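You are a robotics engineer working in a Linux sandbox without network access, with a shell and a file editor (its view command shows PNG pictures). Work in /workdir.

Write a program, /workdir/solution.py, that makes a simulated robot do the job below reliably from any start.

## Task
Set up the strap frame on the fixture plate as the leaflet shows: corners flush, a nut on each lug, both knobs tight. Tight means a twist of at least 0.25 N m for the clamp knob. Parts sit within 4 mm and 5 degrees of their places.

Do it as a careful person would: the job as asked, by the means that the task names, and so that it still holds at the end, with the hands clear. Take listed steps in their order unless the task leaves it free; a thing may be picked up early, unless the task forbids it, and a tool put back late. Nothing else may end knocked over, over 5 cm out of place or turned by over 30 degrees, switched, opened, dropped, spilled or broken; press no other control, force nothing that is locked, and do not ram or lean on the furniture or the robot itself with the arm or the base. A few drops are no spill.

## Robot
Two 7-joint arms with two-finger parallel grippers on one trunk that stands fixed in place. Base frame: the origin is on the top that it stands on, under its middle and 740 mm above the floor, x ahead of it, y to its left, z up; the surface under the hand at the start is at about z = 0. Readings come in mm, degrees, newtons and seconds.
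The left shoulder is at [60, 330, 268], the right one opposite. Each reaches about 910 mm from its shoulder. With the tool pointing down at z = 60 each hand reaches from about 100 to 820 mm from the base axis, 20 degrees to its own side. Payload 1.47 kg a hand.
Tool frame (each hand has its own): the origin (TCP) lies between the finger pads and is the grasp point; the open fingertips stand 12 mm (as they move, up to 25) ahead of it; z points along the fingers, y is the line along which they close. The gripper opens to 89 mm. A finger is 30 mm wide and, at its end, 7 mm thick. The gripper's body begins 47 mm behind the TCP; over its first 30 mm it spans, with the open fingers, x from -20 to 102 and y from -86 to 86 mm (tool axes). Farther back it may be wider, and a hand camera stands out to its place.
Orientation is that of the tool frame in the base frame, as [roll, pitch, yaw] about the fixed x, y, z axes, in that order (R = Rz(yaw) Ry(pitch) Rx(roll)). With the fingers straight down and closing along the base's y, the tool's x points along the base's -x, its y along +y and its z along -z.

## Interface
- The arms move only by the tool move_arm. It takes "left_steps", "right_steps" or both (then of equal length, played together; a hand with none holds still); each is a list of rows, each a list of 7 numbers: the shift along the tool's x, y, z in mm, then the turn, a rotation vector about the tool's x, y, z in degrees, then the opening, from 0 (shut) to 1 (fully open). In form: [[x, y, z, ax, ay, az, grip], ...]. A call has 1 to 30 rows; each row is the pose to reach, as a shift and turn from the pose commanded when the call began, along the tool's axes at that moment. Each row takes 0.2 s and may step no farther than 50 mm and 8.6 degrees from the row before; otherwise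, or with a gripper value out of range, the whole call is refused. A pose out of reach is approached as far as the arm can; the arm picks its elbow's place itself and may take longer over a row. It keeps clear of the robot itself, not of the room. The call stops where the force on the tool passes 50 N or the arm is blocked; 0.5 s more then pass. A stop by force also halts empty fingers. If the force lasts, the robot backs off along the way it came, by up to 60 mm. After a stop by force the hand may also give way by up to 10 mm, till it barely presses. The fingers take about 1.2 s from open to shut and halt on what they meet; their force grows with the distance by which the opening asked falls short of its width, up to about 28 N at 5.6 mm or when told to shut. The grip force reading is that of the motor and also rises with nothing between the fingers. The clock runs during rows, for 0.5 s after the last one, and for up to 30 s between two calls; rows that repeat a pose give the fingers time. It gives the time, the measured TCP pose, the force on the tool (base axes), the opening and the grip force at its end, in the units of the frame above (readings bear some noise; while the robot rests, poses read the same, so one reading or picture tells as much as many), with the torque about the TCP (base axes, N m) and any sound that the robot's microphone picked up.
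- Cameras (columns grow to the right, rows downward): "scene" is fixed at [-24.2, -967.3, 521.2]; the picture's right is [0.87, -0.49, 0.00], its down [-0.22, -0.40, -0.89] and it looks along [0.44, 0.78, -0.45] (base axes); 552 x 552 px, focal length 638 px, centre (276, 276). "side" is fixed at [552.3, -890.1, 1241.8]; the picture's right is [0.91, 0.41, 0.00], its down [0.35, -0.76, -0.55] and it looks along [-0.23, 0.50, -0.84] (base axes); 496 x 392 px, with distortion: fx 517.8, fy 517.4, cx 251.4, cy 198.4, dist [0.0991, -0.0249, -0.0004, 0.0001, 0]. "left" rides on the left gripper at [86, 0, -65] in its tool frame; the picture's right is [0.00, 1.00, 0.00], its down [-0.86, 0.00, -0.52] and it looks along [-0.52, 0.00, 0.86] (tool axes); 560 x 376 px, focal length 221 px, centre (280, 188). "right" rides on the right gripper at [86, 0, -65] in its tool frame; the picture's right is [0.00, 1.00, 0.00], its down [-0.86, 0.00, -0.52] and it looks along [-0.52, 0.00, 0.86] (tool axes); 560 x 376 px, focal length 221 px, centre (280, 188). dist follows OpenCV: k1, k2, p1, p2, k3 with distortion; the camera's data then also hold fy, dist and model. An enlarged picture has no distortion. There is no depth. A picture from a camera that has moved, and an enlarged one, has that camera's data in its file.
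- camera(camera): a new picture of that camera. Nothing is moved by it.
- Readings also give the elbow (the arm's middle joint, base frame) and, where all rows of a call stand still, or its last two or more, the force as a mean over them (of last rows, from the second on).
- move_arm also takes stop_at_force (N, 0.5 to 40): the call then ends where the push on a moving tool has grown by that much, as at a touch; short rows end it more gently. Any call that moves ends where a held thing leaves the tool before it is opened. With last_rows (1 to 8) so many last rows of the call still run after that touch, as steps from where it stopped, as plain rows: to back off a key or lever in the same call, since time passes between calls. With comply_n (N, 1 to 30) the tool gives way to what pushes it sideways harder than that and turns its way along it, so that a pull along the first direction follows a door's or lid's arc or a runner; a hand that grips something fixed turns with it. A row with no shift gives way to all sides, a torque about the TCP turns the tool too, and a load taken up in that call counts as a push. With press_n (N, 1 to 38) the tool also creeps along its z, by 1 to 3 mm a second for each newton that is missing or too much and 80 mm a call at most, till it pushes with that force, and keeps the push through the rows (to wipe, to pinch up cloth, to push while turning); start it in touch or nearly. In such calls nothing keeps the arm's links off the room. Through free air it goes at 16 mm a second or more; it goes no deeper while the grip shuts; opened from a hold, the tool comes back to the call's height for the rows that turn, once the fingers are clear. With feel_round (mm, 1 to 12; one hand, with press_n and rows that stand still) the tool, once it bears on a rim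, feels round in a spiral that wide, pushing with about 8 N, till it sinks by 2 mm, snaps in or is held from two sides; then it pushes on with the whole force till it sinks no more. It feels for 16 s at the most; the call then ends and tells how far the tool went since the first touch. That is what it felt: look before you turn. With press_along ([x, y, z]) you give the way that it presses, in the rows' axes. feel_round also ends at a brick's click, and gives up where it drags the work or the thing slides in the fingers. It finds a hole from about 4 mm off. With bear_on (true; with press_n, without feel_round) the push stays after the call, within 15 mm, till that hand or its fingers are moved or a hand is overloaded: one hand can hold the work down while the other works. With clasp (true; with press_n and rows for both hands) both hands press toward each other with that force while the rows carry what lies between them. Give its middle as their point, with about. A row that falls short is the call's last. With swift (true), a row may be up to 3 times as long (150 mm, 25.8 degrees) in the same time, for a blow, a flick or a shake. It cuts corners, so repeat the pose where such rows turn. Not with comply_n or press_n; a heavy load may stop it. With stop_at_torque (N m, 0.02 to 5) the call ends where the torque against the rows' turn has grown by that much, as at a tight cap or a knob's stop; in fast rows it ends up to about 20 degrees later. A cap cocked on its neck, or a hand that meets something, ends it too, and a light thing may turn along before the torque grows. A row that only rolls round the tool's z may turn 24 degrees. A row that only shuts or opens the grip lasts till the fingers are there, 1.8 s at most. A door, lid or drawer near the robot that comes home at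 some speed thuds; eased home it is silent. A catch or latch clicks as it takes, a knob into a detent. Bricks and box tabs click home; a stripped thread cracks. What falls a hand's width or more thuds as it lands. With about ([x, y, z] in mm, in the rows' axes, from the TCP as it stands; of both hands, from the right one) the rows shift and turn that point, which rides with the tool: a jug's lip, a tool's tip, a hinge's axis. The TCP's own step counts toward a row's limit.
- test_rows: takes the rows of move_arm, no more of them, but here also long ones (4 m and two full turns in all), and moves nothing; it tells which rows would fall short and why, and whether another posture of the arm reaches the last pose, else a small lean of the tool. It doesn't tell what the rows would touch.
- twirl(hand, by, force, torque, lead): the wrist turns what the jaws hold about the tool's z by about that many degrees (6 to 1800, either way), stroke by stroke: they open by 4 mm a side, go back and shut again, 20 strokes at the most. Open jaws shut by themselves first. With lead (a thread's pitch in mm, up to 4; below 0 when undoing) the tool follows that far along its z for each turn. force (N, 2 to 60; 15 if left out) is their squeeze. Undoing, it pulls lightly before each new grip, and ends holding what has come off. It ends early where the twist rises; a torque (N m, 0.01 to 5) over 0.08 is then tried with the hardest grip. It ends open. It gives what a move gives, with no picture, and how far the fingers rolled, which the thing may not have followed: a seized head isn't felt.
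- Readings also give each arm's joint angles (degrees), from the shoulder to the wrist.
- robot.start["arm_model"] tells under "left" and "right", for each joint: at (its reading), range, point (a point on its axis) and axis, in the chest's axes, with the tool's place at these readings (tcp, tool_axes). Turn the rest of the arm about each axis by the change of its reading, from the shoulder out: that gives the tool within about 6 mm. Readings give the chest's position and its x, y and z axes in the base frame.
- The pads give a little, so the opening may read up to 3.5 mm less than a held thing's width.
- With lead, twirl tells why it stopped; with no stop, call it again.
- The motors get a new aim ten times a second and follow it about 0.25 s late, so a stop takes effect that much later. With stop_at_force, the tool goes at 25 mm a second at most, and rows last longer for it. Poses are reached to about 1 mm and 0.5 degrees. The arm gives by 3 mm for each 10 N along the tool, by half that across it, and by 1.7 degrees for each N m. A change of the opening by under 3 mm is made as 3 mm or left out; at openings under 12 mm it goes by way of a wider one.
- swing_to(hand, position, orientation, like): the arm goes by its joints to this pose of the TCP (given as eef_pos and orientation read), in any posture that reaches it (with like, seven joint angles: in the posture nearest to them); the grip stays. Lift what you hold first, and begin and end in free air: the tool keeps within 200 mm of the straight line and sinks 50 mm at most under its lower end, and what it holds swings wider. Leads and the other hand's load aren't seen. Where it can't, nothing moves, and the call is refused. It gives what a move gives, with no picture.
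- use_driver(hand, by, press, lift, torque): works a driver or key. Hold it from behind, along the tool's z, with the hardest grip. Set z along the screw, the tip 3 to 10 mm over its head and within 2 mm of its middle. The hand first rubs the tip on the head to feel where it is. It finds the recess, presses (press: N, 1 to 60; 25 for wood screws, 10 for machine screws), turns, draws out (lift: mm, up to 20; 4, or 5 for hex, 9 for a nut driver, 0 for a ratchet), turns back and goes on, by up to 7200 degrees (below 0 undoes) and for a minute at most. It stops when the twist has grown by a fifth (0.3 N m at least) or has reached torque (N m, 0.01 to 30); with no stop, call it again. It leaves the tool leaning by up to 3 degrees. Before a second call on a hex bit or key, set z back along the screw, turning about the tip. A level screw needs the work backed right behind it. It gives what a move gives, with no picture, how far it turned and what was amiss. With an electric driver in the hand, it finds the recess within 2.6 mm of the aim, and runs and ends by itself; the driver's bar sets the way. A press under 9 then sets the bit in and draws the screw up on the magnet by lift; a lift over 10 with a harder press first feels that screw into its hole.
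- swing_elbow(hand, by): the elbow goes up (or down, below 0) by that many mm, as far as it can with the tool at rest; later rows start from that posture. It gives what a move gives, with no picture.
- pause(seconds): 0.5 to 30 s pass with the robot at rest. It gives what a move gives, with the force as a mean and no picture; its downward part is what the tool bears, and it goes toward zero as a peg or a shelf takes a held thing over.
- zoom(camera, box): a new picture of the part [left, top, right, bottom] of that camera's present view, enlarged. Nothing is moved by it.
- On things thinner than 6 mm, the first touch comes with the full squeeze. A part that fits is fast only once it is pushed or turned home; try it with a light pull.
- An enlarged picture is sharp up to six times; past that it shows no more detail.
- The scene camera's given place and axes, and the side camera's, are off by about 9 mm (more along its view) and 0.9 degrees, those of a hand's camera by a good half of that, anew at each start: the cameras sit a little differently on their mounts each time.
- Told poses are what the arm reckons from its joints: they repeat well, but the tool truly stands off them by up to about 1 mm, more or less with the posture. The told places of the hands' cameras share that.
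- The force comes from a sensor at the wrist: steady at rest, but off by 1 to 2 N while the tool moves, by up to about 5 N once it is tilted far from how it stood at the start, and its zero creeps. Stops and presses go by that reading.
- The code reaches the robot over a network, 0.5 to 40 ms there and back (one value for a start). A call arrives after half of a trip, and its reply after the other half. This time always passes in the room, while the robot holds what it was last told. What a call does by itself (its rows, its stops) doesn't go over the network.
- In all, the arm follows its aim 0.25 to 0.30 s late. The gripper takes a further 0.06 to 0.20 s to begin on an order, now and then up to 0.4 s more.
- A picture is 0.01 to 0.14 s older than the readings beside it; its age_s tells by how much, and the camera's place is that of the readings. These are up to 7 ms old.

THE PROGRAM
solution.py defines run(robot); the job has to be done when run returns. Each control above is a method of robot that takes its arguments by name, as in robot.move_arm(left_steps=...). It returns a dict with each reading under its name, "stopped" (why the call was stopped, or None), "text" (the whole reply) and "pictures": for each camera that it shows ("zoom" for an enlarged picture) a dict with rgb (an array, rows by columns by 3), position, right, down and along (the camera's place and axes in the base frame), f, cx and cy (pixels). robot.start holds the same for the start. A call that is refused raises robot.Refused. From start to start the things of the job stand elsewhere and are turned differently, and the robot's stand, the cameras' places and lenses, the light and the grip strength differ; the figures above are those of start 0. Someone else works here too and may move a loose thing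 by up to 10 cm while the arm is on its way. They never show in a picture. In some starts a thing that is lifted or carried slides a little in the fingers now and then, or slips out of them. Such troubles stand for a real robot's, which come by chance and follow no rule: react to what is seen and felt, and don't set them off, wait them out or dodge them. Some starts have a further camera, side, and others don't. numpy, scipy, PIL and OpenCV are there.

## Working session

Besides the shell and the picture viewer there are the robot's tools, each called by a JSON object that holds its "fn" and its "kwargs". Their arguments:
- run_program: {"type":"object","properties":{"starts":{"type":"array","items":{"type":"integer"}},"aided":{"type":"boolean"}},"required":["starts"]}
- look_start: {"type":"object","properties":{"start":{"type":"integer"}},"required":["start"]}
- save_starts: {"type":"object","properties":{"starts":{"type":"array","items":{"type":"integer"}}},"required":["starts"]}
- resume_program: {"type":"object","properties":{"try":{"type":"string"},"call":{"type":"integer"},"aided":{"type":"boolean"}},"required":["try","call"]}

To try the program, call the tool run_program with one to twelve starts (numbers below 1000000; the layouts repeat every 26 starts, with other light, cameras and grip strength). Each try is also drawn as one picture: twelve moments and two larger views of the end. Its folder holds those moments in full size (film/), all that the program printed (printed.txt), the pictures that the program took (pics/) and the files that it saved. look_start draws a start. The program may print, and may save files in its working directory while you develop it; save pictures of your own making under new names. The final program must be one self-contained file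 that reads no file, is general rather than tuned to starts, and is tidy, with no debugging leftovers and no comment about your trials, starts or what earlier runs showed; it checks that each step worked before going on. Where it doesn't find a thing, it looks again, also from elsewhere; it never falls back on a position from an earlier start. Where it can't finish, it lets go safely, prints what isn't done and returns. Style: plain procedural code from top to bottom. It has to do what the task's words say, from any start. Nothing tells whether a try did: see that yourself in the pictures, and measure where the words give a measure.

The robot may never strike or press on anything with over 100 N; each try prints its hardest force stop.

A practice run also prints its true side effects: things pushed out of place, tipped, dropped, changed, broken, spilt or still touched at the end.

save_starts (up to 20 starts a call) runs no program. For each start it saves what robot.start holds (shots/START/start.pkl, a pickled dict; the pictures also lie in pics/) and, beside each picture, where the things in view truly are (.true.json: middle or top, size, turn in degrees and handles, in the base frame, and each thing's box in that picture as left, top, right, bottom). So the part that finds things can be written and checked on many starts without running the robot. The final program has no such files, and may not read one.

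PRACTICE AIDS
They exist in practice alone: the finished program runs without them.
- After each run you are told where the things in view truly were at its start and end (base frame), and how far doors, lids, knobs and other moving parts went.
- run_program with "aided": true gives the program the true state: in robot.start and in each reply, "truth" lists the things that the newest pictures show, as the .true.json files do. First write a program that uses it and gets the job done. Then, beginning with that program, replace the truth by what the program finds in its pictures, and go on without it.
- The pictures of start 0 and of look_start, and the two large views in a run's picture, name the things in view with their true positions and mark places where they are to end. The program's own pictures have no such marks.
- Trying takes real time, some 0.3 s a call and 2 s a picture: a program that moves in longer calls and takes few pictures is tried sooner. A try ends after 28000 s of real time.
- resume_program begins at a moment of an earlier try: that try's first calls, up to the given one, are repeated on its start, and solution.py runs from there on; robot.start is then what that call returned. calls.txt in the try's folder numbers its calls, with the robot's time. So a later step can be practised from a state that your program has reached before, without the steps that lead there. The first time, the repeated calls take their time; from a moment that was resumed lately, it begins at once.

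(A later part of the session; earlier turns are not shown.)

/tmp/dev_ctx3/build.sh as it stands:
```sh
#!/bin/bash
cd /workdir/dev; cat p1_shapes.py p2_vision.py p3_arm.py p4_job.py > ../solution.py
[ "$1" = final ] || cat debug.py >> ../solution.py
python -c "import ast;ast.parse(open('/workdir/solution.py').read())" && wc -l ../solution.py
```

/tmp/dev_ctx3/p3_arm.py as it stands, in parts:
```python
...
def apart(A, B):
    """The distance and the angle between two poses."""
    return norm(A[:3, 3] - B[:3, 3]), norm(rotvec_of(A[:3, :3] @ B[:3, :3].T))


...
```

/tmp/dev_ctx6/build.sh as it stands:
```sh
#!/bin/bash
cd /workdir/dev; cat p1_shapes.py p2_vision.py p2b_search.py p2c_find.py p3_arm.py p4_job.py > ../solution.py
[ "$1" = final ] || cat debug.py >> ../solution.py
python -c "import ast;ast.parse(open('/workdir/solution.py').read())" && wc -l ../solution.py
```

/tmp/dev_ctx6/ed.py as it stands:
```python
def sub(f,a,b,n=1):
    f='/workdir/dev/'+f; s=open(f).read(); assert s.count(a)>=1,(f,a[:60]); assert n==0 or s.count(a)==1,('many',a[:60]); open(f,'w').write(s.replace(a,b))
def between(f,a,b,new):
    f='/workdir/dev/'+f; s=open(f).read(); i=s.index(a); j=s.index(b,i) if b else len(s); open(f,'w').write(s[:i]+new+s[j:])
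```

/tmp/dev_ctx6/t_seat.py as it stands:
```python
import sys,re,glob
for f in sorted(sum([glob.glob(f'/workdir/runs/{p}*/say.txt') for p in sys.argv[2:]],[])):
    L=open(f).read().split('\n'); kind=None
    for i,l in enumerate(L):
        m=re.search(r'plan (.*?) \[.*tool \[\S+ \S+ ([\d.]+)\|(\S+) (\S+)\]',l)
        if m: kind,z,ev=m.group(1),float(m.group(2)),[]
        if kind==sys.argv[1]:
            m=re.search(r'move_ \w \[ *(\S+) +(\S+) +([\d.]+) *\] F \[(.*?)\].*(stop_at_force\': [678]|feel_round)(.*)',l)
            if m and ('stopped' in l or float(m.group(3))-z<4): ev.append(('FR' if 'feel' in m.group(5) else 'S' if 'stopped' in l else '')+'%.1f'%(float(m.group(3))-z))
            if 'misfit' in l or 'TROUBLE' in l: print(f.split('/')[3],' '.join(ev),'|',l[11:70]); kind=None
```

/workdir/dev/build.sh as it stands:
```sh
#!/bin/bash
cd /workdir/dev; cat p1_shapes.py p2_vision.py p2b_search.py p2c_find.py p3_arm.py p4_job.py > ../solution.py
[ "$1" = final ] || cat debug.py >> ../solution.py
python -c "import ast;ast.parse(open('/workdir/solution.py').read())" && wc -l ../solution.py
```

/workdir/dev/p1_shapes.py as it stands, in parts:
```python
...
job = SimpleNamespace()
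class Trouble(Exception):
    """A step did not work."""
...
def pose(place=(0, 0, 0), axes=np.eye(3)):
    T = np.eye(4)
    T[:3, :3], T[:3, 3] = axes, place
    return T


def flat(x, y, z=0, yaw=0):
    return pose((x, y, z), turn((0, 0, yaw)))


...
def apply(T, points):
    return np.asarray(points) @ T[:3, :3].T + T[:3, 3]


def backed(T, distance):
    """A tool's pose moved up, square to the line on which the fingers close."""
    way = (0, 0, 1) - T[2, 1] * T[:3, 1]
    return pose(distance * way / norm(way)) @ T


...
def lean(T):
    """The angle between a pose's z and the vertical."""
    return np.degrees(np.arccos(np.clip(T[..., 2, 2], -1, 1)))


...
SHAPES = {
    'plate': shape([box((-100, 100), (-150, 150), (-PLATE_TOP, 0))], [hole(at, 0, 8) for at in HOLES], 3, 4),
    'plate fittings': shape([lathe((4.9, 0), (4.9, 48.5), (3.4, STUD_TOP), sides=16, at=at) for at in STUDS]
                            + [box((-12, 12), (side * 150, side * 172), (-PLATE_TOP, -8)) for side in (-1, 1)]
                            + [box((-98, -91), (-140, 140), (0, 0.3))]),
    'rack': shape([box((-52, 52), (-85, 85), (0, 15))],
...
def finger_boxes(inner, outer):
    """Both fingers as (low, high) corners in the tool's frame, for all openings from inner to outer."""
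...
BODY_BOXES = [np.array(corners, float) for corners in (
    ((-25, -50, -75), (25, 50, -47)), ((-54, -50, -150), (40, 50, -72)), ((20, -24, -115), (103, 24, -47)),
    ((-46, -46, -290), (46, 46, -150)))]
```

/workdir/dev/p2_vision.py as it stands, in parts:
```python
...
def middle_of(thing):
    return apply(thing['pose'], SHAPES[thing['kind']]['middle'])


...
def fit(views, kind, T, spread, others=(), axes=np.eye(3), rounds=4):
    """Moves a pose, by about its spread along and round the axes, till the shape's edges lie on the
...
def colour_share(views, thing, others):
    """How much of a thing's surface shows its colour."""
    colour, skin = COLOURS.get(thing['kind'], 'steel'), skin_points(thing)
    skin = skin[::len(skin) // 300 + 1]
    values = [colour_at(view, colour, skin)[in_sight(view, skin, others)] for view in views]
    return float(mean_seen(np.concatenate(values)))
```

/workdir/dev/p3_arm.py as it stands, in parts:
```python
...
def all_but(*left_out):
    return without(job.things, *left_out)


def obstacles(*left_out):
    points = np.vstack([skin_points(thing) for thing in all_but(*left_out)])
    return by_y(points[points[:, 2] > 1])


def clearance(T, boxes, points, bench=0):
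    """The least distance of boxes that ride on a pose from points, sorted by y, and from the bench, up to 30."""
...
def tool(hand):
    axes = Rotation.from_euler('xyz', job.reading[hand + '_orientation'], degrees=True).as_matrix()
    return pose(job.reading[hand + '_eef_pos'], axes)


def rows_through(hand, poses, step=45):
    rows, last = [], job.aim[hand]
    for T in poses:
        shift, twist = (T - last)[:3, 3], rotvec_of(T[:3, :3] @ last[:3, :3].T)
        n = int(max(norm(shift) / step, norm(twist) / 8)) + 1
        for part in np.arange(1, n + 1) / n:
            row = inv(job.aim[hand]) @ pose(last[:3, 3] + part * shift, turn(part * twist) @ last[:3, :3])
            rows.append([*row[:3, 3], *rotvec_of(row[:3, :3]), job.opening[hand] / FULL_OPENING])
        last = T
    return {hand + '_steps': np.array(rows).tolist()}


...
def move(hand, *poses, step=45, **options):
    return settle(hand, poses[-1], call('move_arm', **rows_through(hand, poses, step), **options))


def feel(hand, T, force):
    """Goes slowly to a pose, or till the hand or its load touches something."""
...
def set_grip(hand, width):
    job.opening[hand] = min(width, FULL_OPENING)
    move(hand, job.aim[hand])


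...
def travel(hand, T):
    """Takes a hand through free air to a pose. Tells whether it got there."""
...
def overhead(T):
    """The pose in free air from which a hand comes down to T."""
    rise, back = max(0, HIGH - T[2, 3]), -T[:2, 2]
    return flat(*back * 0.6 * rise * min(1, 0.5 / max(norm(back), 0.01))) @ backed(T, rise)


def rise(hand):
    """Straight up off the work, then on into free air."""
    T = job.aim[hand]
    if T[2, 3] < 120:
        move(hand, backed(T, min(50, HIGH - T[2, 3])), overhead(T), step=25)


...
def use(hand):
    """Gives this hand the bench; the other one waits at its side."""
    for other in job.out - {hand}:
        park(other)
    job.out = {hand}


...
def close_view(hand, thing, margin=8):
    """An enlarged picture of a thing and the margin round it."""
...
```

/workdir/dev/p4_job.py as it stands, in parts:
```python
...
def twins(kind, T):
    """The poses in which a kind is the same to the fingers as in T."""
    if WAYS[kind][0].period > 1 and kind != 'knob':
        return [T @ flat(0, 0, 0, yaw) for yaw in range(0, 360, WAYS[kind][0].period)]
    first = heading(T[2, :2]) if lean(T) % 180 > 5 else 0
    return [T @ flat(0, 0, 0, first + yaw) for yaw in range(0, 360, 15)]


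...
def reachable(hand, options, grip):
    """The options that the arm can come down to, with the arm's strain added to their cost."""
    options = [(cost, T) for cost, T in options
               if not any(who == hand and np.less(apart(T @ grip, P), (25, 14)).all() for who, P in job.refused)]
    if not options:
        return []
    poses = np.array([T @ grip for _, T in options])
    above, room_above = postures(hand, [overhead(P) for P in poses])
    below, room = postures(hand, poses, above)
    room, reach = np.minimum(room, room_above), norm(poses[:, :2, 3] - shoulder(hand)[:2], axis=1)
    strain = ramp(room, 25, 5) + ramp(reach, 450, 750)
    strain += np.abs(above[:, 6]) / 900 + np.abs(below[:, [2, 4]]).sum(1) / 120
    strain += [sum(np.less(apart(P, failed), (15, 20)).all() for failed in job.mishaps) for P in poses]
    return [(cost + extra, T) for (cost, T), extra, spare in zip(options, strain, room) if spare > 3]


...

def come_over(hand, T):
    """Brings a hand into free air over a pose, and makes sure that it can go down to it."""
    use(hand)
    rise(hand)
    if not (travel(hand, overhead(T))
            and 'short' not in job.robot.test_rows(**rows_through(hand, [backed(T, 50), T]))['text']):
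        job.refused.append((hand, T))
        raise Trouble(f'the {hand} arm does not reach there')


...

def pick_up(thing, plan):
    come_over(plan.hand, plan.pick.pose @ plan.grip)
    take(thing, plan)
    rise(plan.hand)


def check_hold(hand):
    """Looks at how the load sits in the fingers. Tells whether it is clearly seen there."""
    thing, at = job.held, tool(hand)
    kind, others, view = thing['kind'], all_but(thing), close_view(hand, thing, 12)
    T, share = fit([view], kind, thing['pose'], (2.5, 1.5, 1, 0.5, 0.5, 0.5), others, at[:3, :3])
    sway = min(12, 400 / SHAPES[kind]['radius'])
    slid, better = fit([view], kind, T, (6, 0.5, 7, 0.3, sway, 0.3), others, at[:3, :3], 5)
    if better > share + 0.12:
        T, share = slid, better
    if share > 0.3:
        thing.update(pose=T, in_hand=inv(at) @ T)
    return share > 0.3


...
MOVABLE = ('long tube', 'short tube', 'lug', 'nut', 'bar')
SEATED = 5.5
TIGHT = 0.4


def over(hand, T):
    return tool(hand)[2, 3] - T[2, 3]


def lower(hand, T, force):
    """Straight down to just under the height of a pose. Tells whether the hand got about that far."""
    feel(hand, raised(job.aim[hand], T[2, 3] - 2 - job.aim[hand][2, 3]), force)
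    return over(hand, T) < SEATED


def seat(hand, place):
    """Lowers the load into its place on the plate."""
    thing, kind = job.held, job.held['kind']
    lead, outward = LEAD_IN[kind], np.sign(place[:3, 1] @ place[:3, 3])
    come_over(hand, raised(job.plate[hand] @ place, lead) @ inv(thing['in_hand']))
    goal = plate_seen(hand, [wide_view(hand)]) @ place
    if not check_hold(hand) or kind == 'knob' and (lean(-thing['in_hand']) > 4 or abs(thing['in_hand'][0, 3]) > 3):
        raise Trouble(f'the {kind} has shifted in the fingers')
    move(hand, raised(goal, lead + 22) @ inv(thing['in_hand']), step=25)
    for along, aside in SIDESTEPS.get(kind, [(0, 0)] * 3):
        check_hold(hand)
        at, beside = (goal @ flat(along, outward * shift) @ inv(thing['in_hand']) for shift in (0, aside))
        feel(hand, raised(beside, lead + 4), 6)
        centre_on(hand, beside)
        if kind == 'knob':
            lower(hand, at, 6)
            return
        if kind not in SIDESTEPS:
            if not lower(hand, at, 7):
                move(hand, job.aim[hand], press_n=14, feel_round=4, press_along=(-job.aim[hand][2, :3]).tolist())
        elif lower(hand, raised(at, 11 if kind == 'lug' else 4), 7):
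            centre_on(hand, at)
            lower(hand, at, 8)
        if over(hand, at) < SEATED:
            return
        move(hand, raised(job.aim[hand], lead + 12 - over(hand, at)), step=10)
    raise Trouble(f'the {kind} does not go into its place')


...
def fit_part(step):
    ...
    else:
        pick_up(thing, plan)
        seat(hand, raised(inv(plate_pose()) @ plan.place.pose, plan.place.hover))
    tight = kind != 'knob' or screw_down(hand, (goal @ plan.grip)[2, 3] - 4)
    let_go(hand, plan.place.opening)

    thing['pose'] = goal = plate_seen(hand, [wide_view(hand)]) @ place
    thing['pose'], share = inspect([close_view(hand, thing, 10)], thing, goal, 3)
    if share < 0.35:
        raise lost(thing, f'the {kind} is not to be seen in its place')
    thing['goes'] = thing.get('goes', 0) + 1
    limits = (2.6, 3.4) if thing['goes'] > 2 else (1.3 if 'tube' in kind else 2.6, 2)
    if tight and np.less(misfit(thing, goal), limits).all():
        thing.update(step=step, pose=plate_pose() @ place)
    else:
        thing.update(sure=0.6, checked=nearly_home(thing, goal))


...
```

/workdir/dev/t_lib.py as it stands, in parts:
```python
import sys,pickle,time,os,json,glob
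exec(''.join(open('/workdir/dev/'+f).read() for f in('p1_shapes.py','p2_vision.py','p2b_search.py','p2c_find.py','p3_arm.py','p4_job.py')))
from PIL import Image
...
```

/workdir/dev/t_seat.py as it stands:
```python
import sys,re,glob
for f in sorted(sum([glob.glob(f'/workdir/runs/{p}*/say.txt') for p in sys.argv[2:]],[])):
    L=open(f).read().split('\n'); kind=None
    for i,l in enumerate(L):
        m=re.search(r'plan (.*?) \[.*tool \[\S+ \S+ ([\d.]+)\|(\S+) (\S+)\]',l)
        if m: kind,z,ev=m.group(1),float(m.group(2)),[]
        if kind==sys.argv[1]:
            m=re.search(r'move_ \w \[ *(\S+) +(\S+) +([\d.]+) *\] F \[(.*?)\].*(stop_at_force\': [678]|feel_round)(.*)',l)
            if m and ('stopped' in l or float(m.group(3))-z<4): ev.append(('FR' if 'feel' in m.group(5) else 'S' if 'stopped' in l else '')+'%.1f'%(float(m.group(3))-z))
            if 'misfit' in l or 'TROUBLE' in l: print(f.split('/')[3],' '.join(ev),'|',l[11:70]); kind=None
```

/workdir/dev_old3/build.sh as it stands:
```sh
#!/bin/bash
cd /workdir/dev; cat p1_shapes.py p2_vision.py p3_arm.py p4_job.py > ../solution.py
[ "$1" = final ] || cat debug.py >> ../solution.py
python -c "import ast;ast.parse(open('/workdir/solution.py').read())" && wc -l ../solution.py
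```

```bash
cd /workdir; PYTHONPATH=$PYTHONPATH:/workdir/dev python - <<'E'
from ed import *
between('p4_job.py','def come_over','def pick_up','''def out_of_reach(hand, T):
    job.refused.append((hand, T))
    return Trouble(f'the {hand} arm does not reach there')


def come_over(hand, T):
    """Brings a hand into free air over a pose, and makes sure that it can go down to it."""
    use(hand)
    rise(hand)
    if not (travel(hand, overhead(T))
            and 'short' not in job.robot.test_rows(**rows_through(hand, [backed(T, 50), T]))['text']):
        raise out_of_reach(hand, T)


def lost(thing, why, T=None):
    """Notes that a thing has to be looked for, and the pose at which that came out."""
    job.mishaps.append(thing['pose'] if T is None else T)
    thing['sure'] = 0
    return Trouble(why)


def sight(thing, plan, start, spread):
    """Corrects a lying thing's pose from a new picture. Gives its twin pose start, corrected likewise."""
    kind, others, view = thing['kind'], all_but(thing), close_view(plan.hand, thing, 6 + 2 * spread)
    sway = min(15, 70 * spread / SHAPES[kind]['radius'])
    T, share = fit([view], kind, thing['pose'], (spread, spread, 0, 0, 0, sway), others)
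    if spread > 2:
        moved, better = fit([view], kind, T, (22, 22, 0, 0, 0, 2 * sway), others, rounds=6)
        T, share = (moved, better) if better > share + 0.1 else (T, share)
    seen = share > (0.3 if colour_share([view], dict(thing, pose=T), others) > 0.15 else 0.5)
    if not seen or norm(middle_of(dict(thing, pose=T)) - middle_of(thing)) > 8:
        raise lost(thing, f'the {kind} is not where it was', start @ plan.grip)
    corrected, thing['pose'] = T @ inv(thing['pose']) @ start, T
    spins = len(twins(kind, T)) > 6 and lean(T) % 180 < 5
    return pose(corrected[:3, 3], (start if spins else corrected)[:3, :3])


def reach_down(thing, hand, at, height, force):
    """Brings open fingers gently to a height over their pose at a thing."""
    feel(hand, backed(at, height), force)
    if over(hand, backed(at, height)) > (10 if height else 2.5):
        if not job.reading['stopped']:
            raise out_of_reach(hand, at)
        raise lost(thing, f"the hand met something on its way down to the {thing['kind']}", at)


def take(thing, plan):
    """From overhead, grips a thing as planned."""
    hand, kind, wide = plan.hand, thing['kind'], max(plan.pick.opening, 45)
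    set_grip(hand, wide)
    start = sight(thing, plan, plan.pick.pose, 5)
    at, boxes, points = start @ plan.grip, finger_boxes(wide, wide) + BODY_BOXES, obstacles()
    height = next((up for up in range(25, 95, 5) if clearance(backed(at, up), boxes, points) > 11), 95)
    reach_down(thing, hand, at, height, 8)
    start = sight(thing, plan, start, 2)
    closer = start @ plan.grip
    at = pose(at[:3, 3] + at[:3, 1] * apply(inv(at), closer[:3, 3])[1], closer[:3, :3])
    job.opening[hand] = plan.pick.opening
    move(hand, backed(at, height), backed(at, height))
    reach_down(thing, hand, at, 0, 4)
    set_grip(hand, 0)
    if not max(plan.width - 4.5, 0.6) < job.reading[hand + '_grip_width'] < plan.width + 3:
        set_grip(hand, plan.pick.opening)
        raise lost(thing, f'the fingers did not close on the {kind}', at)
    off_x, _, off_z = apply(inv(tool(hand)), at[:3, 3])
    spin = pose(axes=start[:3, :3].T @ thing['pose'][:3, :3])
    thing.update(in_hand=flat(off_x, 0, off_z) @ inv(plan.grip) @ spin, width=plan.width)
    thing['pose'], plan.place.pose, job.held = tool(hand) @ thing['in_hand'], plan.place.pose @ spin, thing


''')
sub('p4_job.py','''def over(hand, T):
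    return tool(hand)[2, 3] - T[2, 3]


''','')
sub('p3_arm.py','''def rows_through''','''def over(hand, T):
    return tool(hand)[2, 3] - T[2, 3]


def rows_through''')
sub('p4_job.py','''    strain += [sum(np.less(apart(P, failed), (15, 20)).all() for failed in job.mishaps) for P in poses]
    return [(cost + extra, T) for (cost, T), extra, spare in zip(options, strain, room) if spare > 3]''','''    failures = np.array([sum(np.less(apart(P, failed), (15, 20)).all() for failed in job.mishaps) for P in poses])
    usable = (room > 3) & (failures < 3)
    return [(cost + extra, T) for (cost, T), extra, fine in zip(options, strain + 2 * failures, usable) if fine]''')
sub('p4_job.py',"sway = min(12, 400 / SHAPES[kind]['radius'])","sway = min(28, 400 / SHAPES[kind]['radius'])")
sub('p4_job.py','''SEATED = 5.5
''','')
sub('p4_job.py',"    return over(hand, T) < SEATED\n","    return over(hand, T) < 5.5\n")
sub('p4_job.py',"        if over(hand, at) < SEATED:","        if over(hand, at) < (2.5 if kind == 'washer' else 4):")
sub('p4_job.py',"    if share < 0.35:\n        raise lost(thing, f'the {kind} is not to be seen in its place')","    if share < (0.62 if kind == 'washer' and not there else 0.35):\n        raise lost(thing, f'the {kind} is not clearly seen in its place')")
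E
python dev/lint.py | grep -E "^(undefined|long|unused \{)"; grep -n "def seat" -A32 dev/p4_job.py
```

```text
unused {'run', 'lying'}
620:def seat(hand, place):
621-    """Lowers the load into its place on the plate."""
622-    thing, kind = job.held, job.held['kind']
623-    lead, outward = LEAD_IN[kind], np.sign(place[:3, 1] @ place[:3, 3])
624-    come_over(hand, raised(job.plate[hand] @ place, lead) @ inv(thing['in_hand']))
625-    goal = plate_seen(hand, [wide_view(hand)]) @ place
626-    if not check_hold(hand) or kind == 'knob' and (lean(-thing['in_hand']) > 4 or abs(thing['in_hand'][0, 3]) > 3):
627-        raise Trouble(f'the {kind} has shifted in the fingers')
628-    move(hand, raised(goal, lead + 22) @ inv(thing['in_hand']), step=25)
629-    for along, aside in SIDESTEPS.get(kind, [(0, 0)] * 3):
630-        check_hold(hand)
631-        at, beside = (goal @ flat(along, outward * shift) @ inv(thing['in_hand']) for shift in (0, aside))
632-        feel(hand, raised(beside, lead + 4), 6)
633-        centre_on(hand, beside)
634-        if kind == 'knob':
635-            lower(hand, at, 6)
636-            return
637-        if kind not in SIDESTEPS:
638-            if not lower(hand, at, 7):
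639-                move(hand, job.aim[hand], press_n=14, feel_round=4, press_along=(-job.aim[hand][2, :3]).tolist())
640-        elif lower(hand, raised(at, 11 if kind == 'lug' else 4), 7):
641-            centre_on(hand, at)
642-            lower(hand, at, 8)
643-        if over(hand, at) < (2.5 if kind == 'washer' else 4):
644-            return
645-        move(hand, raised(job.aim[hand], lead + 12 - over(hand, at)), step=10)
646-    raise Trouble(f'the {kind} does not go into its place')
647-
648-
649-def slide_home(thing, plan, place):
650-    """Takes a part that is nearly home and brings it there."""
651-    hand = plan.hand
652-    come_over(hand, plan.pick.pose @ plan.grip)
```

```bash
cd /workdir; mv dev/drops.txt dev/drops.off; dev/build.sh
```

```text
2051 ../solution.py
```

{"fn": "run_program", "kwargs": {"starts": [26,31,33,37,38,54]}}

```text
start 26: the program ran to its end; ended at 1310 s after 788 calls; force stops 0; side effects: none; picture: runs/023_start26/film.png
truly, at the start (base frame, mm): stop pin middle [518.0, -474.0, 21.0], turned 152.0 degrees; stop pin middle [166.0, -380.0, 21.0], turned 32.0 degrees; stop pin middle [111.0, -239.0, 21.0], turned -64.0 degrees; stop pin middle [85.0, -447.0, 21.0], turned -146.0 degrees; locating pin middle [269.0, -565.0, 24.0], turned -17.0 degrees; strap lug middle [411.0, -352.0, 18.0], turned -90.0 degrees; weld nut middle [355.0, -324.0, 5.0], turned 120.0 degrees; long frame tube middle [248.0, 184.0, 13.0], turned -90.0 degrees; short frame tube middle [403.0, 197.0, 13.0], turned 45.0 degrees; clamp bar middle [432.0, 92.0, 5.0], turned 50.0 degrees; thick washer middle [411.0, -472.0, 18.0], turned -90.0 degrees; locating pin middle [492.0, -366.0, 24.0], turned -65.0 degrees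; strap lug middle [411.0, -414.0, 18.0], turned -90.0 degrees; weld nut middle [455.0, -188.0, 5.0], turned -83.0 degrees; long frame tube middle [446.0, 280.0, 13.0], turned -172.0 degrees; short frame tube middle [91.0, -49.0, 13.0], turned -149.0 degrees
truly, at the end (base frame, mm): stop pin middle [406.0, -195.0, 27.0], turned 163.0 degrees; stop pin middle [256.0, -195.0, 27.0], turned 96.0 degrees; stop pin middle [256.0, -45.0, 27.0], turned -70.0 degrees; stop pin middle [406.0, -45.0, 27.0], turned -19.0 degrees; strap lug middle [356.0, 5.0, 21.0], turned 90.0 degrees; weld nut middle [356.0, 5.0, 29.0], turned 90.0 degrees; long frame tube middle [281.0, -120.0, 31.0], turned -90.0 degrees; short frame tube middle [331.0, -29.0, 31.0], turned 90.0 degrees; clamp bar middle [332.0, -70.0, 48.0], turned 90.0 degrees; thick washer middle [331.0, -70.0, 55.0], turned 43.0 degrees; locating pin middle [306.0, -245.0, 28.0], turned -52.0 degrees; strap lug middle [306.0, -244.0, 21.0], turned 90.0 degrees; weld nut middle [306.0, -244.0, 29.0], turned -150.0 degrees; long frame tube middle [381.0, -121.0, 31.0], turned 90.0 degrees; short frame tube middle [331.0, -211.0, 31.0], turned -90.0 degrees; clamp bar middle [332.0, -169.0, 48.0], turned -90.0 degrees
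The frame is set up and both knobs are tight.

start 31: the program ran to its end; ended at 1479 s after 909 calls; force stops 0; side effects: none; picture: runs/023_start31/film.png
truly, at the start (base frame, mm): stop pin middle [369.0, -80.0, 15.0], turned -36.0 degrees; stop pin middle [96.0, 29.0, 21.0], turned 111.0 degrees; stop pin middle [489.0, 1.0, 21.0], turned -134.0 degrees; locating pin middle [325.0, -256.0, 24.0], turned -79.0 degrees; strap lug middle [417.0, -49.0, 18.0], turned -73.0 degrees; weld nut middle [495.0, 206.0, 5.0], turned -10.0 degrees; long frame tube middle [146.0, 427.0, 13.0], turned 176.0 degrees; short frame tube middle [325.0, 633.0, 13.0], turned 23.0 degrees; clamp bar middle [546.0, 481.0, 5.0], turned 54.0 degrees; thick washer middle [411.0, -172.0, 18.0], turned -90.0 degrees; locating pin middle [480.0, -204.0, 24.0], turned -4.0 degrees; strap lug middle [411.0, -114.0, 18.0], turned -89.0 degrees; long frame tube middle [388.0, 464.0, 13.0], turned 107.0 degrees; short frame tube middle [230.0, 577.0, 13.0], turned -80.0 degrees; clamp bar middle [574.0, 620.0, 5.0], turned 159.0 degrees; thick washer middle [411.0, -222.0, 18.0], turned -90.0 degrees
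truly, at the end (base frame, mm): stop pin middle [406.0, 255.0, 27.0], turned 28.0 degrees; stop pin middle [256.0, 105.0, 27.0], turned 151.0 degrees; stop pin middle [256.0, 255.0, 27.0], turned 162.0 degrees; stop pin middle [406.0, 105.0, 27.0], turned -124.0 degrees; locating pin middle [356.0, 305.0, 28.0], turned -15.0 degrees; strap lug middle [356.0, 304.0, 21.0], turned -90.0 degrees; weld nut middle [356.0, 305.0, 29.0], turned -30.0 degrees; long frame tube middle [381.0, 180.0, 31.0], turned 90.0 degrees; short frame tube middle [331.0, 89.0, 31.0], turned -91.0 degrees; clamp bar middle [330.0, 230.0, 48.0], turned 90.0 degrees; thick washer middle [331.0, 130.0, 55.0], turned -120.0 degrees; locating pin middle [306.0, 55.0, 28.0], turned -1.0 degrees; strap lug middle [306.0, 56.0, 21.0], turned -90.0 degrees; long frame tube middle [281.0, 180.0, 31.0], turned -90.0 degrees; short frame tube middle [331.0, 271.0, 31.0], turned -90.0 degrees; clamp bar middle [331.0, 130.0, 48.0], turned 90.0 degrees
The frame is set up and both knobs are tight.

start 33: the program ran to its end; ended at 1609 s after 1049 calls; force stops 0; side effects: none; picture: runs/023_start33/film.png
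truly, at the start (base frame, mm): stop pin middle [162.0, 26.0, 21.0], turned -7.0 degrees; stop pin middle [503.0, -361.0, 21.0], turned 163.0 degrees; stop pin middle [351.0, -496.0, 21.0], turned 22.0 degrees; stop pin middle [165.0, -443.0, 21.0], turned -50.0 degrees; locating pin middle [250.0, -439.0, 24.0], turned -58.0 degrees; strap lug middle [411.0, -252.0, 18.0], turned -90.0 degrees; weld nut middle [488.0, -248.0, 5.0], turned -77.0 degrees; long frame tube middle [168.0, 340.0, 13.0], turned 95.0 degrees; short frame tube middle [389.0, 246.0, 13.0], turned 149.0 degrees; clamp bar middle [489.0, 147.0, 5.0], turned -86.0 degrees; thick washer middle [411.0, -372.0, 18.0], turned -90.0 degrees; locating pin middle [195.0, -286.0, 24.0], turned 16.0 degrees; strap lug middle [411.0, -314.0, 18.0], turned -90.0 degrees; weld nut middle [467.0, -111.0, 5.0], turned 5.0 degrees; long frame tube middle [235.0, 173.0, 13.0], turned -170.0 degrees; short frame tube middle [449.0, 441.0, 13.0], turned -85.0 degrees
truly, at the end (base frame, mm): stop pin middle [406.0, 55.0, 27.0], turned -33.0 degrees; stop pin middle [406.0, -95.0, 27.0], turned -164.0 degrees; stop pin middle [256.0, -95.0, 27.0], turned 90.0 degrees; stop pin middle [256.0, 55.0, 27.0], turned 62.0 degrees; locating pin middle [306.0, -145.0, 28.0], turned 1.0 degrees; strap lug middle [356.0, 105.0, 21.0], turned -90.0 degrees; weld nut middle [306.0, -145.0, 29.0], turned -30.0 degrees; long frame tube middle [281.0, -19.0, 31.0], turned -90.0 degrees; short frame tube middle [331.0, 71.0, 31.0], turned 90.0 degrees; clamp bar middle [332.0, -70.0, 48.0], turned -90.0 degrees; thick washer middle [331.0, 30.0, 55.0], turned 59.0 degrees; locating pin middle [356.0, 105.0, 28.0], turned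 -17.0 degrees; strap lug middle [306.0, -145.0, 21.0], turned -90.0 degrees; weld nut middle [356.0, 105.0, 29.0], turned 30.0 degrees; long frame tube middle [381.0, -19.0, 31.0], turned -90.0 degrees; short frame tube middle [332.0, -110.0, 31.0], turned -90.0 degrees
Trying again: the left arm does not reach there.
Trying again: the left arm does not reach there.
Trying again: the long tube has slipped out of the fingers.
The frame is set up and both knobs are tight.

start 37: the program ran to its end; ended at 1420 s after 891 calls; force stops 0; side effects: none; picture: runs/023_start37/film.png
truly, at the start (base frame, mm): stop pin middle [216.0, -370.0, 21.0], turned 132.0 degrees; stop pin middle [437.0, -426.0, 21.0], turned -166.0 degrees; stop pin middle [585.0, -186.0, 21.0], turned 81.0 degrees; stop pin middle [39.0, -111.0, 21.0], turned 25.0 degrees; locating pin middle [215.0, -120.0, 24.0], turned -125.0 degrees; strap lug middle [410.0, -151.0, 18.0], turned -90.0 degrees; weld nut middle [527.0, 76.0, 5.0], turned -77.0 degrees; long frame tube middle [169.0, 141.0, 13.0], turned -99.0 degrees; short frame tube middle [238.0, 480.0, 13.0], turned 177.0 degrees; clamp bar middle [597.0, 412.0, 5.0], turned -166.0 degrees; thick washer middle [411.0, -272.0, 18.0], turned -90.0 degrees; locating pin middle [520.0, -345.0, 24.0], turned 93.0 degrees; strap lug middle [411.0, -214.0, 18.0], turned -90.0 degrees; weld nut middle [476.0, 71.0, 5.0], turned -160.0 degrees; long frame tube middle [368.0, 410.0, 13.0], turned -93.0 degrees; short frame tube middle [240.0, 300.0, 13.0], turned 37.0 degrees
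truly, at the end (base frame, mm): stop pin middle [406.0, 155.0, 27.0], turned -157.0 degrees; stop pin middle [406.0, 5.0, 27.0], turned -105.0 degrees; stop pin middle [256.0, 5.0, 27.0], turned 130.0 degrees; stop pin middle [256.0, 155.0, 27.0], turned 1.0 degrees; locating pin middle [356.0, 205.0, 28.0], turned -78.0 degrees; strap lug middle [307.0, -44.0, 21.0], turned -90.0 degrees; weld nut middle [356.0, 206.0, 29.0], turned -30.0 degrees; long frame tube middle [381.0, 81.0, 31.0], turned -90.0 degrees; short frame tube middle [331.0, 171.0, 31.0], turned 90.0 degrees; clamp bar middle [331.0, 130.0, 48.0], turned 90.0 degrees; thick washer middle [330.0, 130.0, 55.0], turned -121.0 degrees; locating pin middle [306.0, -45.0, 28.0], turned 101.0 degrees; strap lug middle [356.0, 205.0, 21.0], turned -90.0 degrees; weld nut middle [306.0, -45.0, 28.0], turned 150.0 degrees; long frame tube middle [281.0, 80.0, 31.0], turned 90.0 degrees; short frame tube middle [331.0, -11.0, 31.0], turned 90.0 degrees
Trying again: the bar is not where it was.
The frame is set up and both knobs are tight.

start 38: the program ran to its end; ended at 1574 s after 989 calls; force stops 0; side effects: none; picture: runs/023_start38/film.png
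truly, at the start (base frame, mm): stop pin middle [191.0, -287.0, 21.0], turned 164.0 degrees; stop pin middle [367.0, -250.0, 14.0], turned -146.0 degrees; stop pin middle [165.0, -46.0, 21.0], turned -140.0 degrees; stop pin middle [473.0, -350.0, 21.0], turned -14.0 degrees; locating pin middle [474.0, 46.0, 24.0], turned -59.0 degrees; strap lug middle [410.0, -155.0, 18.0], turned -91.0 degrees; weld nut middle [528.0, -22.0, 5.0], turned 2.0 degrees; long frame tube middle [256.0, 442.0, 13.0], turned -90.0 degrees; short frame tube middle [315.0, 341.0, 13.0], turned -150.0 degrees; clamp bar middle [511.0, 244.0, 5.0], turned -173.0 degrees; thick washer middle [411.0, -272.0, 18.0], turned -90.0 degrees; locating pin middle [568.0, -170.0, 24.0], turned -141.0 degrees; strap lug middle [411.0, -214.0, 18.0], turned -90.0 degrees; weld nut middle [496.0, 145.0, 5.0], turned -89.0 degrees; long frame tube middle [194.0, 262.0, 13.0], turned -93.0 degrees; short frame tube middle [367.0, 450.0, 13.0], turned 69.0 degrees
truly, at the end (base frame, mm): stop pin middle [406.0, 5.0, 27.0], turned 98.0 degrees; stop pin middle [256.0, 5.0, 27.0], turned 124.0 degrees; stop pin middle [406.0, 155.0, 27.0], turned -93.0 degrees; stop pin middle [256.0, 155.0, 27.0], turned 66.0 degrees; locating pin middle [356.0, 205.0, 28.0], turned -56.0 degrees; strap lug middle [306.0, -45.0, 21.0], turned -90.0 degrees; weld nut middle [307.0, -45.0, 29.0], turned 30.0 degrees; long frame tube middle [381.0, 79.0, 31.0], turned 90.0 degrees; short frame tube middle [331.0, -10.0, 31.0], turned -90.0 degrees; clamp bar middle [331.0, 130.0, 48.0], turned -90.0 degrees; thick washer middle [332.0, 30.0, 55.0], turned -114.0 degrees; locating pin middle [306.0, -45.0, 28.0],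 turned -148.0 degrees; strap lug middle [356.0, 206.0, 21.0], turned -90.0 degrees; weld nut middle [357.0, 205.0, 29.0], turned -150.0 degrees; long frame tube middle [281.0, 81.0, 31.0], turned 90.0 degrees; short frame tube middle [331.0, 171.0, 31.0], turned 90.0 degrees
Trying again: the long tube is not where it was.
The frame is set up and both knobs are tight.

start 54: the program ran to its end; ended at 1444 s after 885 calls; force stops 0; side effects: none; picture: runs/023_start54/film.png
truly, at the start (base frame, mm): stop pin middle [217.0, -360.0, 21.0], turned 127.0 degrees; stop pin middle [104.0, -518.0, 21.0], turned 0.0 degrees; stop pin middle [357.0, -595.0, 21.0], turned 90.0 degrees; stop pin middle [184.0, -169.0, 21.0], turned -10.0 degrees; locating pin middle [141.0, -217.0, 24.0], turned -128.0 degrees; strap lug middle [411.0, -352.0, 18.0], turned -90.0 degrees; weld nut middle [533.0, -534.0, 5.0], turned -142.0 degrees; long frame tube middle [324.0, 361.0, 13.0], turned -2.0 degrees; short frame tube middle [493.0, 237.0, 13.0], turned -27.0 degrees; clamp bar middle [479.0, 83.0, 5.0], turned -85.0 degrees; thick washer middle [411.0, -472.0, 18.0], turned -90.0 degrees; locating pin middle [531.0, -223.0, 24.0], turned -178.0 degrees; strap lug middle [411.0, -414.0, 18.0], turned -90.0 degrees; weld nut middle [485.0, -211.0, 5.0], turned 123.0 degrees; long frame tube middle [346.0, 166.0, 13.0], turned -14.0 degrees; short frame tube middle [506.0, -37.0, 13.0], turned -177.0 degrees
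truly, at the end (base frame, mm): stop pin middle [406.0, -195.0, 27.0], turned 160.0 degrees; stop pin middle [406.0, -45.0, 27.0], turned 117.0 degrees; stop pin middle [256.0, -195.0, 27.0], turned 167.0 degrees; stop pin middle [256.0, -45.0, 27.0], turned 10.0 degrees; locating pin middle [356.0, 5.0, 28.0], turned 150.0 degrees; strap lug middle [356.0, 5.0, 21.0], turned 90.0 degrees; weld nut middle [356.0, 5.0, 29.0], turned 30.0 degrees; long frame tube middle [280.0, -120.0, 31.0], turned -90.0 degrees; short frame tube middle [331.0, -211.0, 31.0], turned -90.0 degrees; clamp bar middle [331.0, -69.0, 48.0], turned -90.0 degrees; thick washer middle [331.0, -70.0, 55.0], turned 44.0 degrees; locating pin middle [306.0, -245.0, 28.0], turned 147.0 degrees; strap lug middle [306.0, -244.0, 21.0], turned 90.0 degrees; weld nut middle [307.0, -245.0, 29.0], turned 150.0 degrees; long frame tube middle [380.0, -121.0, 31.0], turned -90.0 degrees; short frame tube middle [331.0, -30.0, 31.0], turned -90.0 degrees
The frame is set up and both knobs are tight.
```

```bash
cd /workdir; for k in washer bar nut "locating pin"; do echo "== $k"; python dev/t_seat.py "$k" 023 | sed -E 's/^0//; s/_start/_/; s/ +/ /g; s/misfit [a-z ]+//' | cut -c1-75 | paste - - - ; done; grep -h -E "misfit knob|check_hold knob" runs/023*/say.txt | awk '{print ($3=="misfit"? "M"$5 : $8)}' | tr '\n' ' '; echo; grep -h -A1 "twirl" runs/023_start26/say.txt | cut -c1-420; grep -E "SHIFTED|review|NO ROUTE|REFUSED|ASIDE" runs/023*/say.txt | cut -c1-170
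```

```text
== washer
23_26 -13.3 1.6 | 0.79 [0.3 0.1 0.7] 0.0	23_26 -12.9 1.8 | 0.75 [ 0. -0. 1.] 0.0	23_31 -13.0 1.8 | 0.80 [-0.2 0.6 0.3] 0.0
23_31 -13.5 2.0 | 0.76 [-0.3 0.7 0.4] 0.0	23_33 -13.2 1.4 | 0.79 [-0.1 -0.2 0.4] 0.0	23_33 -12.9 1.5 | 0.77 [0.7 0. 0.9] 0.0
23_37 -12.8 1.4 | 0.74 [-0.3 0.1 1.1] 0.0	23_37 -12.9 S1.5 | 0.77 [0.7 0.6 1.1] 0.0	23_38 -13.4 1.8 | 0.79 [0.3 0.4 0.4] 0.0
23_38 -13.5 1.6 | 0.81 [0.5 0.2 0.5] 0.0	23_54 -13.1 S1.9 | 0.78 [0. 0.5 0.9] 0.0	23_54 -12.7 1.7 | 0.79 [-0. 0.7 0.9] 0.0
== bar
23_26 -17.9 S-0.2 | 0.85 [ 0.1 -0.4 -0.4] 0.0	23_26 -18.2 S0.7 | 0.92 [ 0.2 0.7 -0.4] 0.1	23_31 -18.2 S0.1 | 0.88 [ 0.1 -0.1 -0.3] 0.2
23_31 -18.1 S0.4 | 0.88 [ 0.2 -0.6 -0.5] 0.1	23_33 -18.0 -0.3 | 0.94 [ 0. 0.7 -0.2] 0.2	23_33 -18.1 -0.3 | 0.89 [ 0.2 -0.4 -0.7] 0.2
23_37 -18.2 | TROUBLE the bar is not where it was	23_37 -18.0 -0.4 | 0.84 [ 0.2 0.4 -0.8] 0.2	23_37 -17.8 0.1 | 0.87 [-0.5 -0.7 -0.4] 0.0
23_38 -18.1 S0.6 | 0.90 [ 0.4 0. -0.5] 0.2	23_38 -18.7 -0.6 | 0.90 [-0.1 -0.2 -0.6] 0.2	23_54 -17.8 -0.1 | 0.87 [0.1 0.2 0.2] 0.1
23_54 -18.2 S0.2 | 0.85 [ 0.2 0.2 -0. ] 0.1		
== nut
23_26 1.3 -0.4 | 0.38 [ 0.3 -0.1 0.7] 0.2	23_26 1.0 S0.5 | 0.72 [-0.1 0.2 1.4] 0.0	23_31 0.7 S-0.3 | 0.76 [ 0.2 -0.2 0.4] 0.1
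23_31 0.7 S-0.1 | 0.80 [ 0. -0. 1.] 0.2	23_33 0.8 -0.2 | 0.58 [0.1 0.4 0.1] 0.3	23_33 1.0 S-0.2 | 0.73 [0.4 0.1 0.5] 0.1
23_37 1.2 S-0.8 | 0.67 [0.4 0.3 0.9] 0.3	23_37 1.1 -1.2 | 0.77 [0.4 0.3 0.8] 0.3	23_38 0.4 S-0.6 | 0.76 [0.7 0.2 0.1] 0.5
23_38 0.6 -0.3 | 0.83 [0.6 0. 0.3] 0.4	23_54 S-0.4 | 0.40 [-0.1 0.2 0.7] 0.0	23_54 0.6 S0.2 | 0.82 [0.2 0.2 0.1] 0.1
== locating pin
23_26 -0.4 | 0.79 [0.6 0.5 1.3] 0.0	23_26 S0.3 | 0.90 [0.2 0.3 0.8] 0.0	23_31 S-0.4 | 0.82 [0.1 0.2 0.7] 0.0
23_31 -0.3 | 0.82 [ 0.3 -0.1 0.9] 0.0	23_33 S-0.1 | 0.92 [0.4 0. 0.3] 0.0	23_33 S-0.4 | 0.86 [ 0.4 -0. 0.7] 0.0
23_37 -0.3 | 0.89 [ 0.2 -0. 0.9] 0.0	23_37 -0.2 | 0.89 [-0. 0.1 1.2] 0.0	23_38 S-0.2 | 0.92 [0.2 0.1 0.7] 0.0
23_38 -0.2 | 0.85 [ 0.4 -0.3 0.7] 0.0	23_54 0.0 | 0.87 [ 0. -0.7 -0.5] 0.0	23_54 S0.4 | 0.88 [0.5 0.1 0.8] 0.0
0.82 0.82 0.78 0.79 M0.74 0.83 0.83 0.83 0.83 M0.73 0.81 0.80 0.79 0.78 M0.74 0.84 0.84 0.83 0.83 M0.68 0.82 0.82 0.81 0.81 M0.73 0.83 0.82 0.83 0.83 M0.77 0.80 0.81 0.78 0.79 M0.68 0.79 0.79 0.78 0.79 M0.71 0.84 0.84 0.82 0.82 M0.68 0.79 0.79 0.79 0.79 0.78 0.78 M0.73 0.82 0.82 0.84 0.84 0.84 0.84 M0.72 0.83 0.83 0.83 0.83 M0.75 
 717   977       twirl r [330.6 -70.   98. ] F [ 0.4 -0.4 -0.9] w 57.2 0.0 t994 {'by': 1800, 'force': 25, 'torque': 0.4, 'lead': 1.5}  
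 717   977    TEXT ['fingers rolled: 1060.0', 'strokes: 7'] [0.05, 0.06, 0.0] [16.9, -5.6, 27.2, 146.2, 4.1, 39.4, 155.8]
 718  1022       twirl r [330.6 -69.7  94.5] F [ 0.1 -0.8 -0.8] w 57.2 0.1 t1059 {'by': 1800, 'force': 25, 'torque': 0.4, 'lead': 1.5}  
 718  1022    TEXT ['fingers rolled: 900.0', 'strokes: 6'] [0.12, 0.02, 0.0] [14.3, -5.7, 30.0, 147.2, 4.3, 37.4, 155.9]
 719  1046       twirl r [330.3 -70.   93.8] F [ 0.7 -1.1 -0.9] w 57.2 0.1 t1083 {'by': 1800, 'force': 25, 'torque': 0.4, 'lead': 1.5} the twist at the wrist rose to the torque asked for 
 719  1046    TEXT ['fingers rolled: 39.0', 'strokes: 2', 'stopped: the twist at the wrist rose to the torque asked for'] [0.16, 0.1, 0.0] [25.7, -5.0, 18.5, 147.0, 1.8, 37.6, -36.1]
--
 748  1121       twirl r [ 330.4 -170.    98.2] F [ 0.2 -0.9 -0.8] w 55.2 0.1 t1186 {'by': 1800, 'force': 25, 'torque': 0.4, 'lead': 1.5}  
 748  1121    TEXT ['fingers rolled: 1100.0', 'strokes: 7'] [0.13, 0.04, 0.0] [-22.0, -28.9, 56.0, 157.0, 34.6, 45.2, 175.2]
 749  1173       twirl r [ 330.2 -169.7   95.3] F [ 0.  -0.7 -1. ] w 55.5 0.1 t1251 {'by': 1800, 'force': 25, 'torque': 0.4, 'lead': 1.5}  
 749  1173    TEXT ['fingers rolled: 900.0', 'strokes: 6'] [0.09, 0.0, 0.01] [-24.3, -30.0, 59.2, 156.9, 35.9, 45.3, 175.7]
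 750  1202       twirl r [ 330.1 -169.7   95.2] F [-0.5 -1.  -1. ] w 55.2 0.0 t1274 {'by': 1800, 'force': 25, 'torque': 0.4, 'lead': 1.5} the twist at the wrist rose to the torque asked for 
 750  1202    TEXT ['fingers rolled: 0.0', 'strokes: 2', 'stopped: the twist at the wrist rose to the torque asked for'] [0.14, -0.08, 0.0] [7.2, -18.5, 25.5, 158.7, 11.6, 38.5, 20.0]
runs/023_start26/say.txt: 696   909    review nut 0.72 [ 0.   0.3 -0.1] 2.7
runs/023_start26/say.txt: 783  1227    review nut 0.63 [ 0.4 -0.1 -0.3] 3.2
runs/023_start31/say.txt: 235   439 ASIDE stop pin [348.5 -78.2 7.7|y-12.3 L71.6]
runs/023_start37/say.txt: 573   823    review lug 0.93 [ 0.2 -0.1 -2.1] 0.2
runs/023_start37/say.txt: 639   885    review lug 0.92 [ 0.2 -0.  -2. ] 0.2
runs/023_start37/say.txt: 786  1037    review lug 0.93 [ 0.2 -0.1 -2. ] 0.2
runs/023_start37/say.txt: 884  1361    review lug 0.92 [ 0.3 -0.1 -2. ] 0.1
runs/023_start38/say.txt: 891  1208 ASIDE knob [278.3 -381.5 0.0|y1.0 L0.0]
runs/023_start54/say.txt: 773   953 ASIDE knob [547.6 -619.3 0.0|y58.3 L0.0]
```

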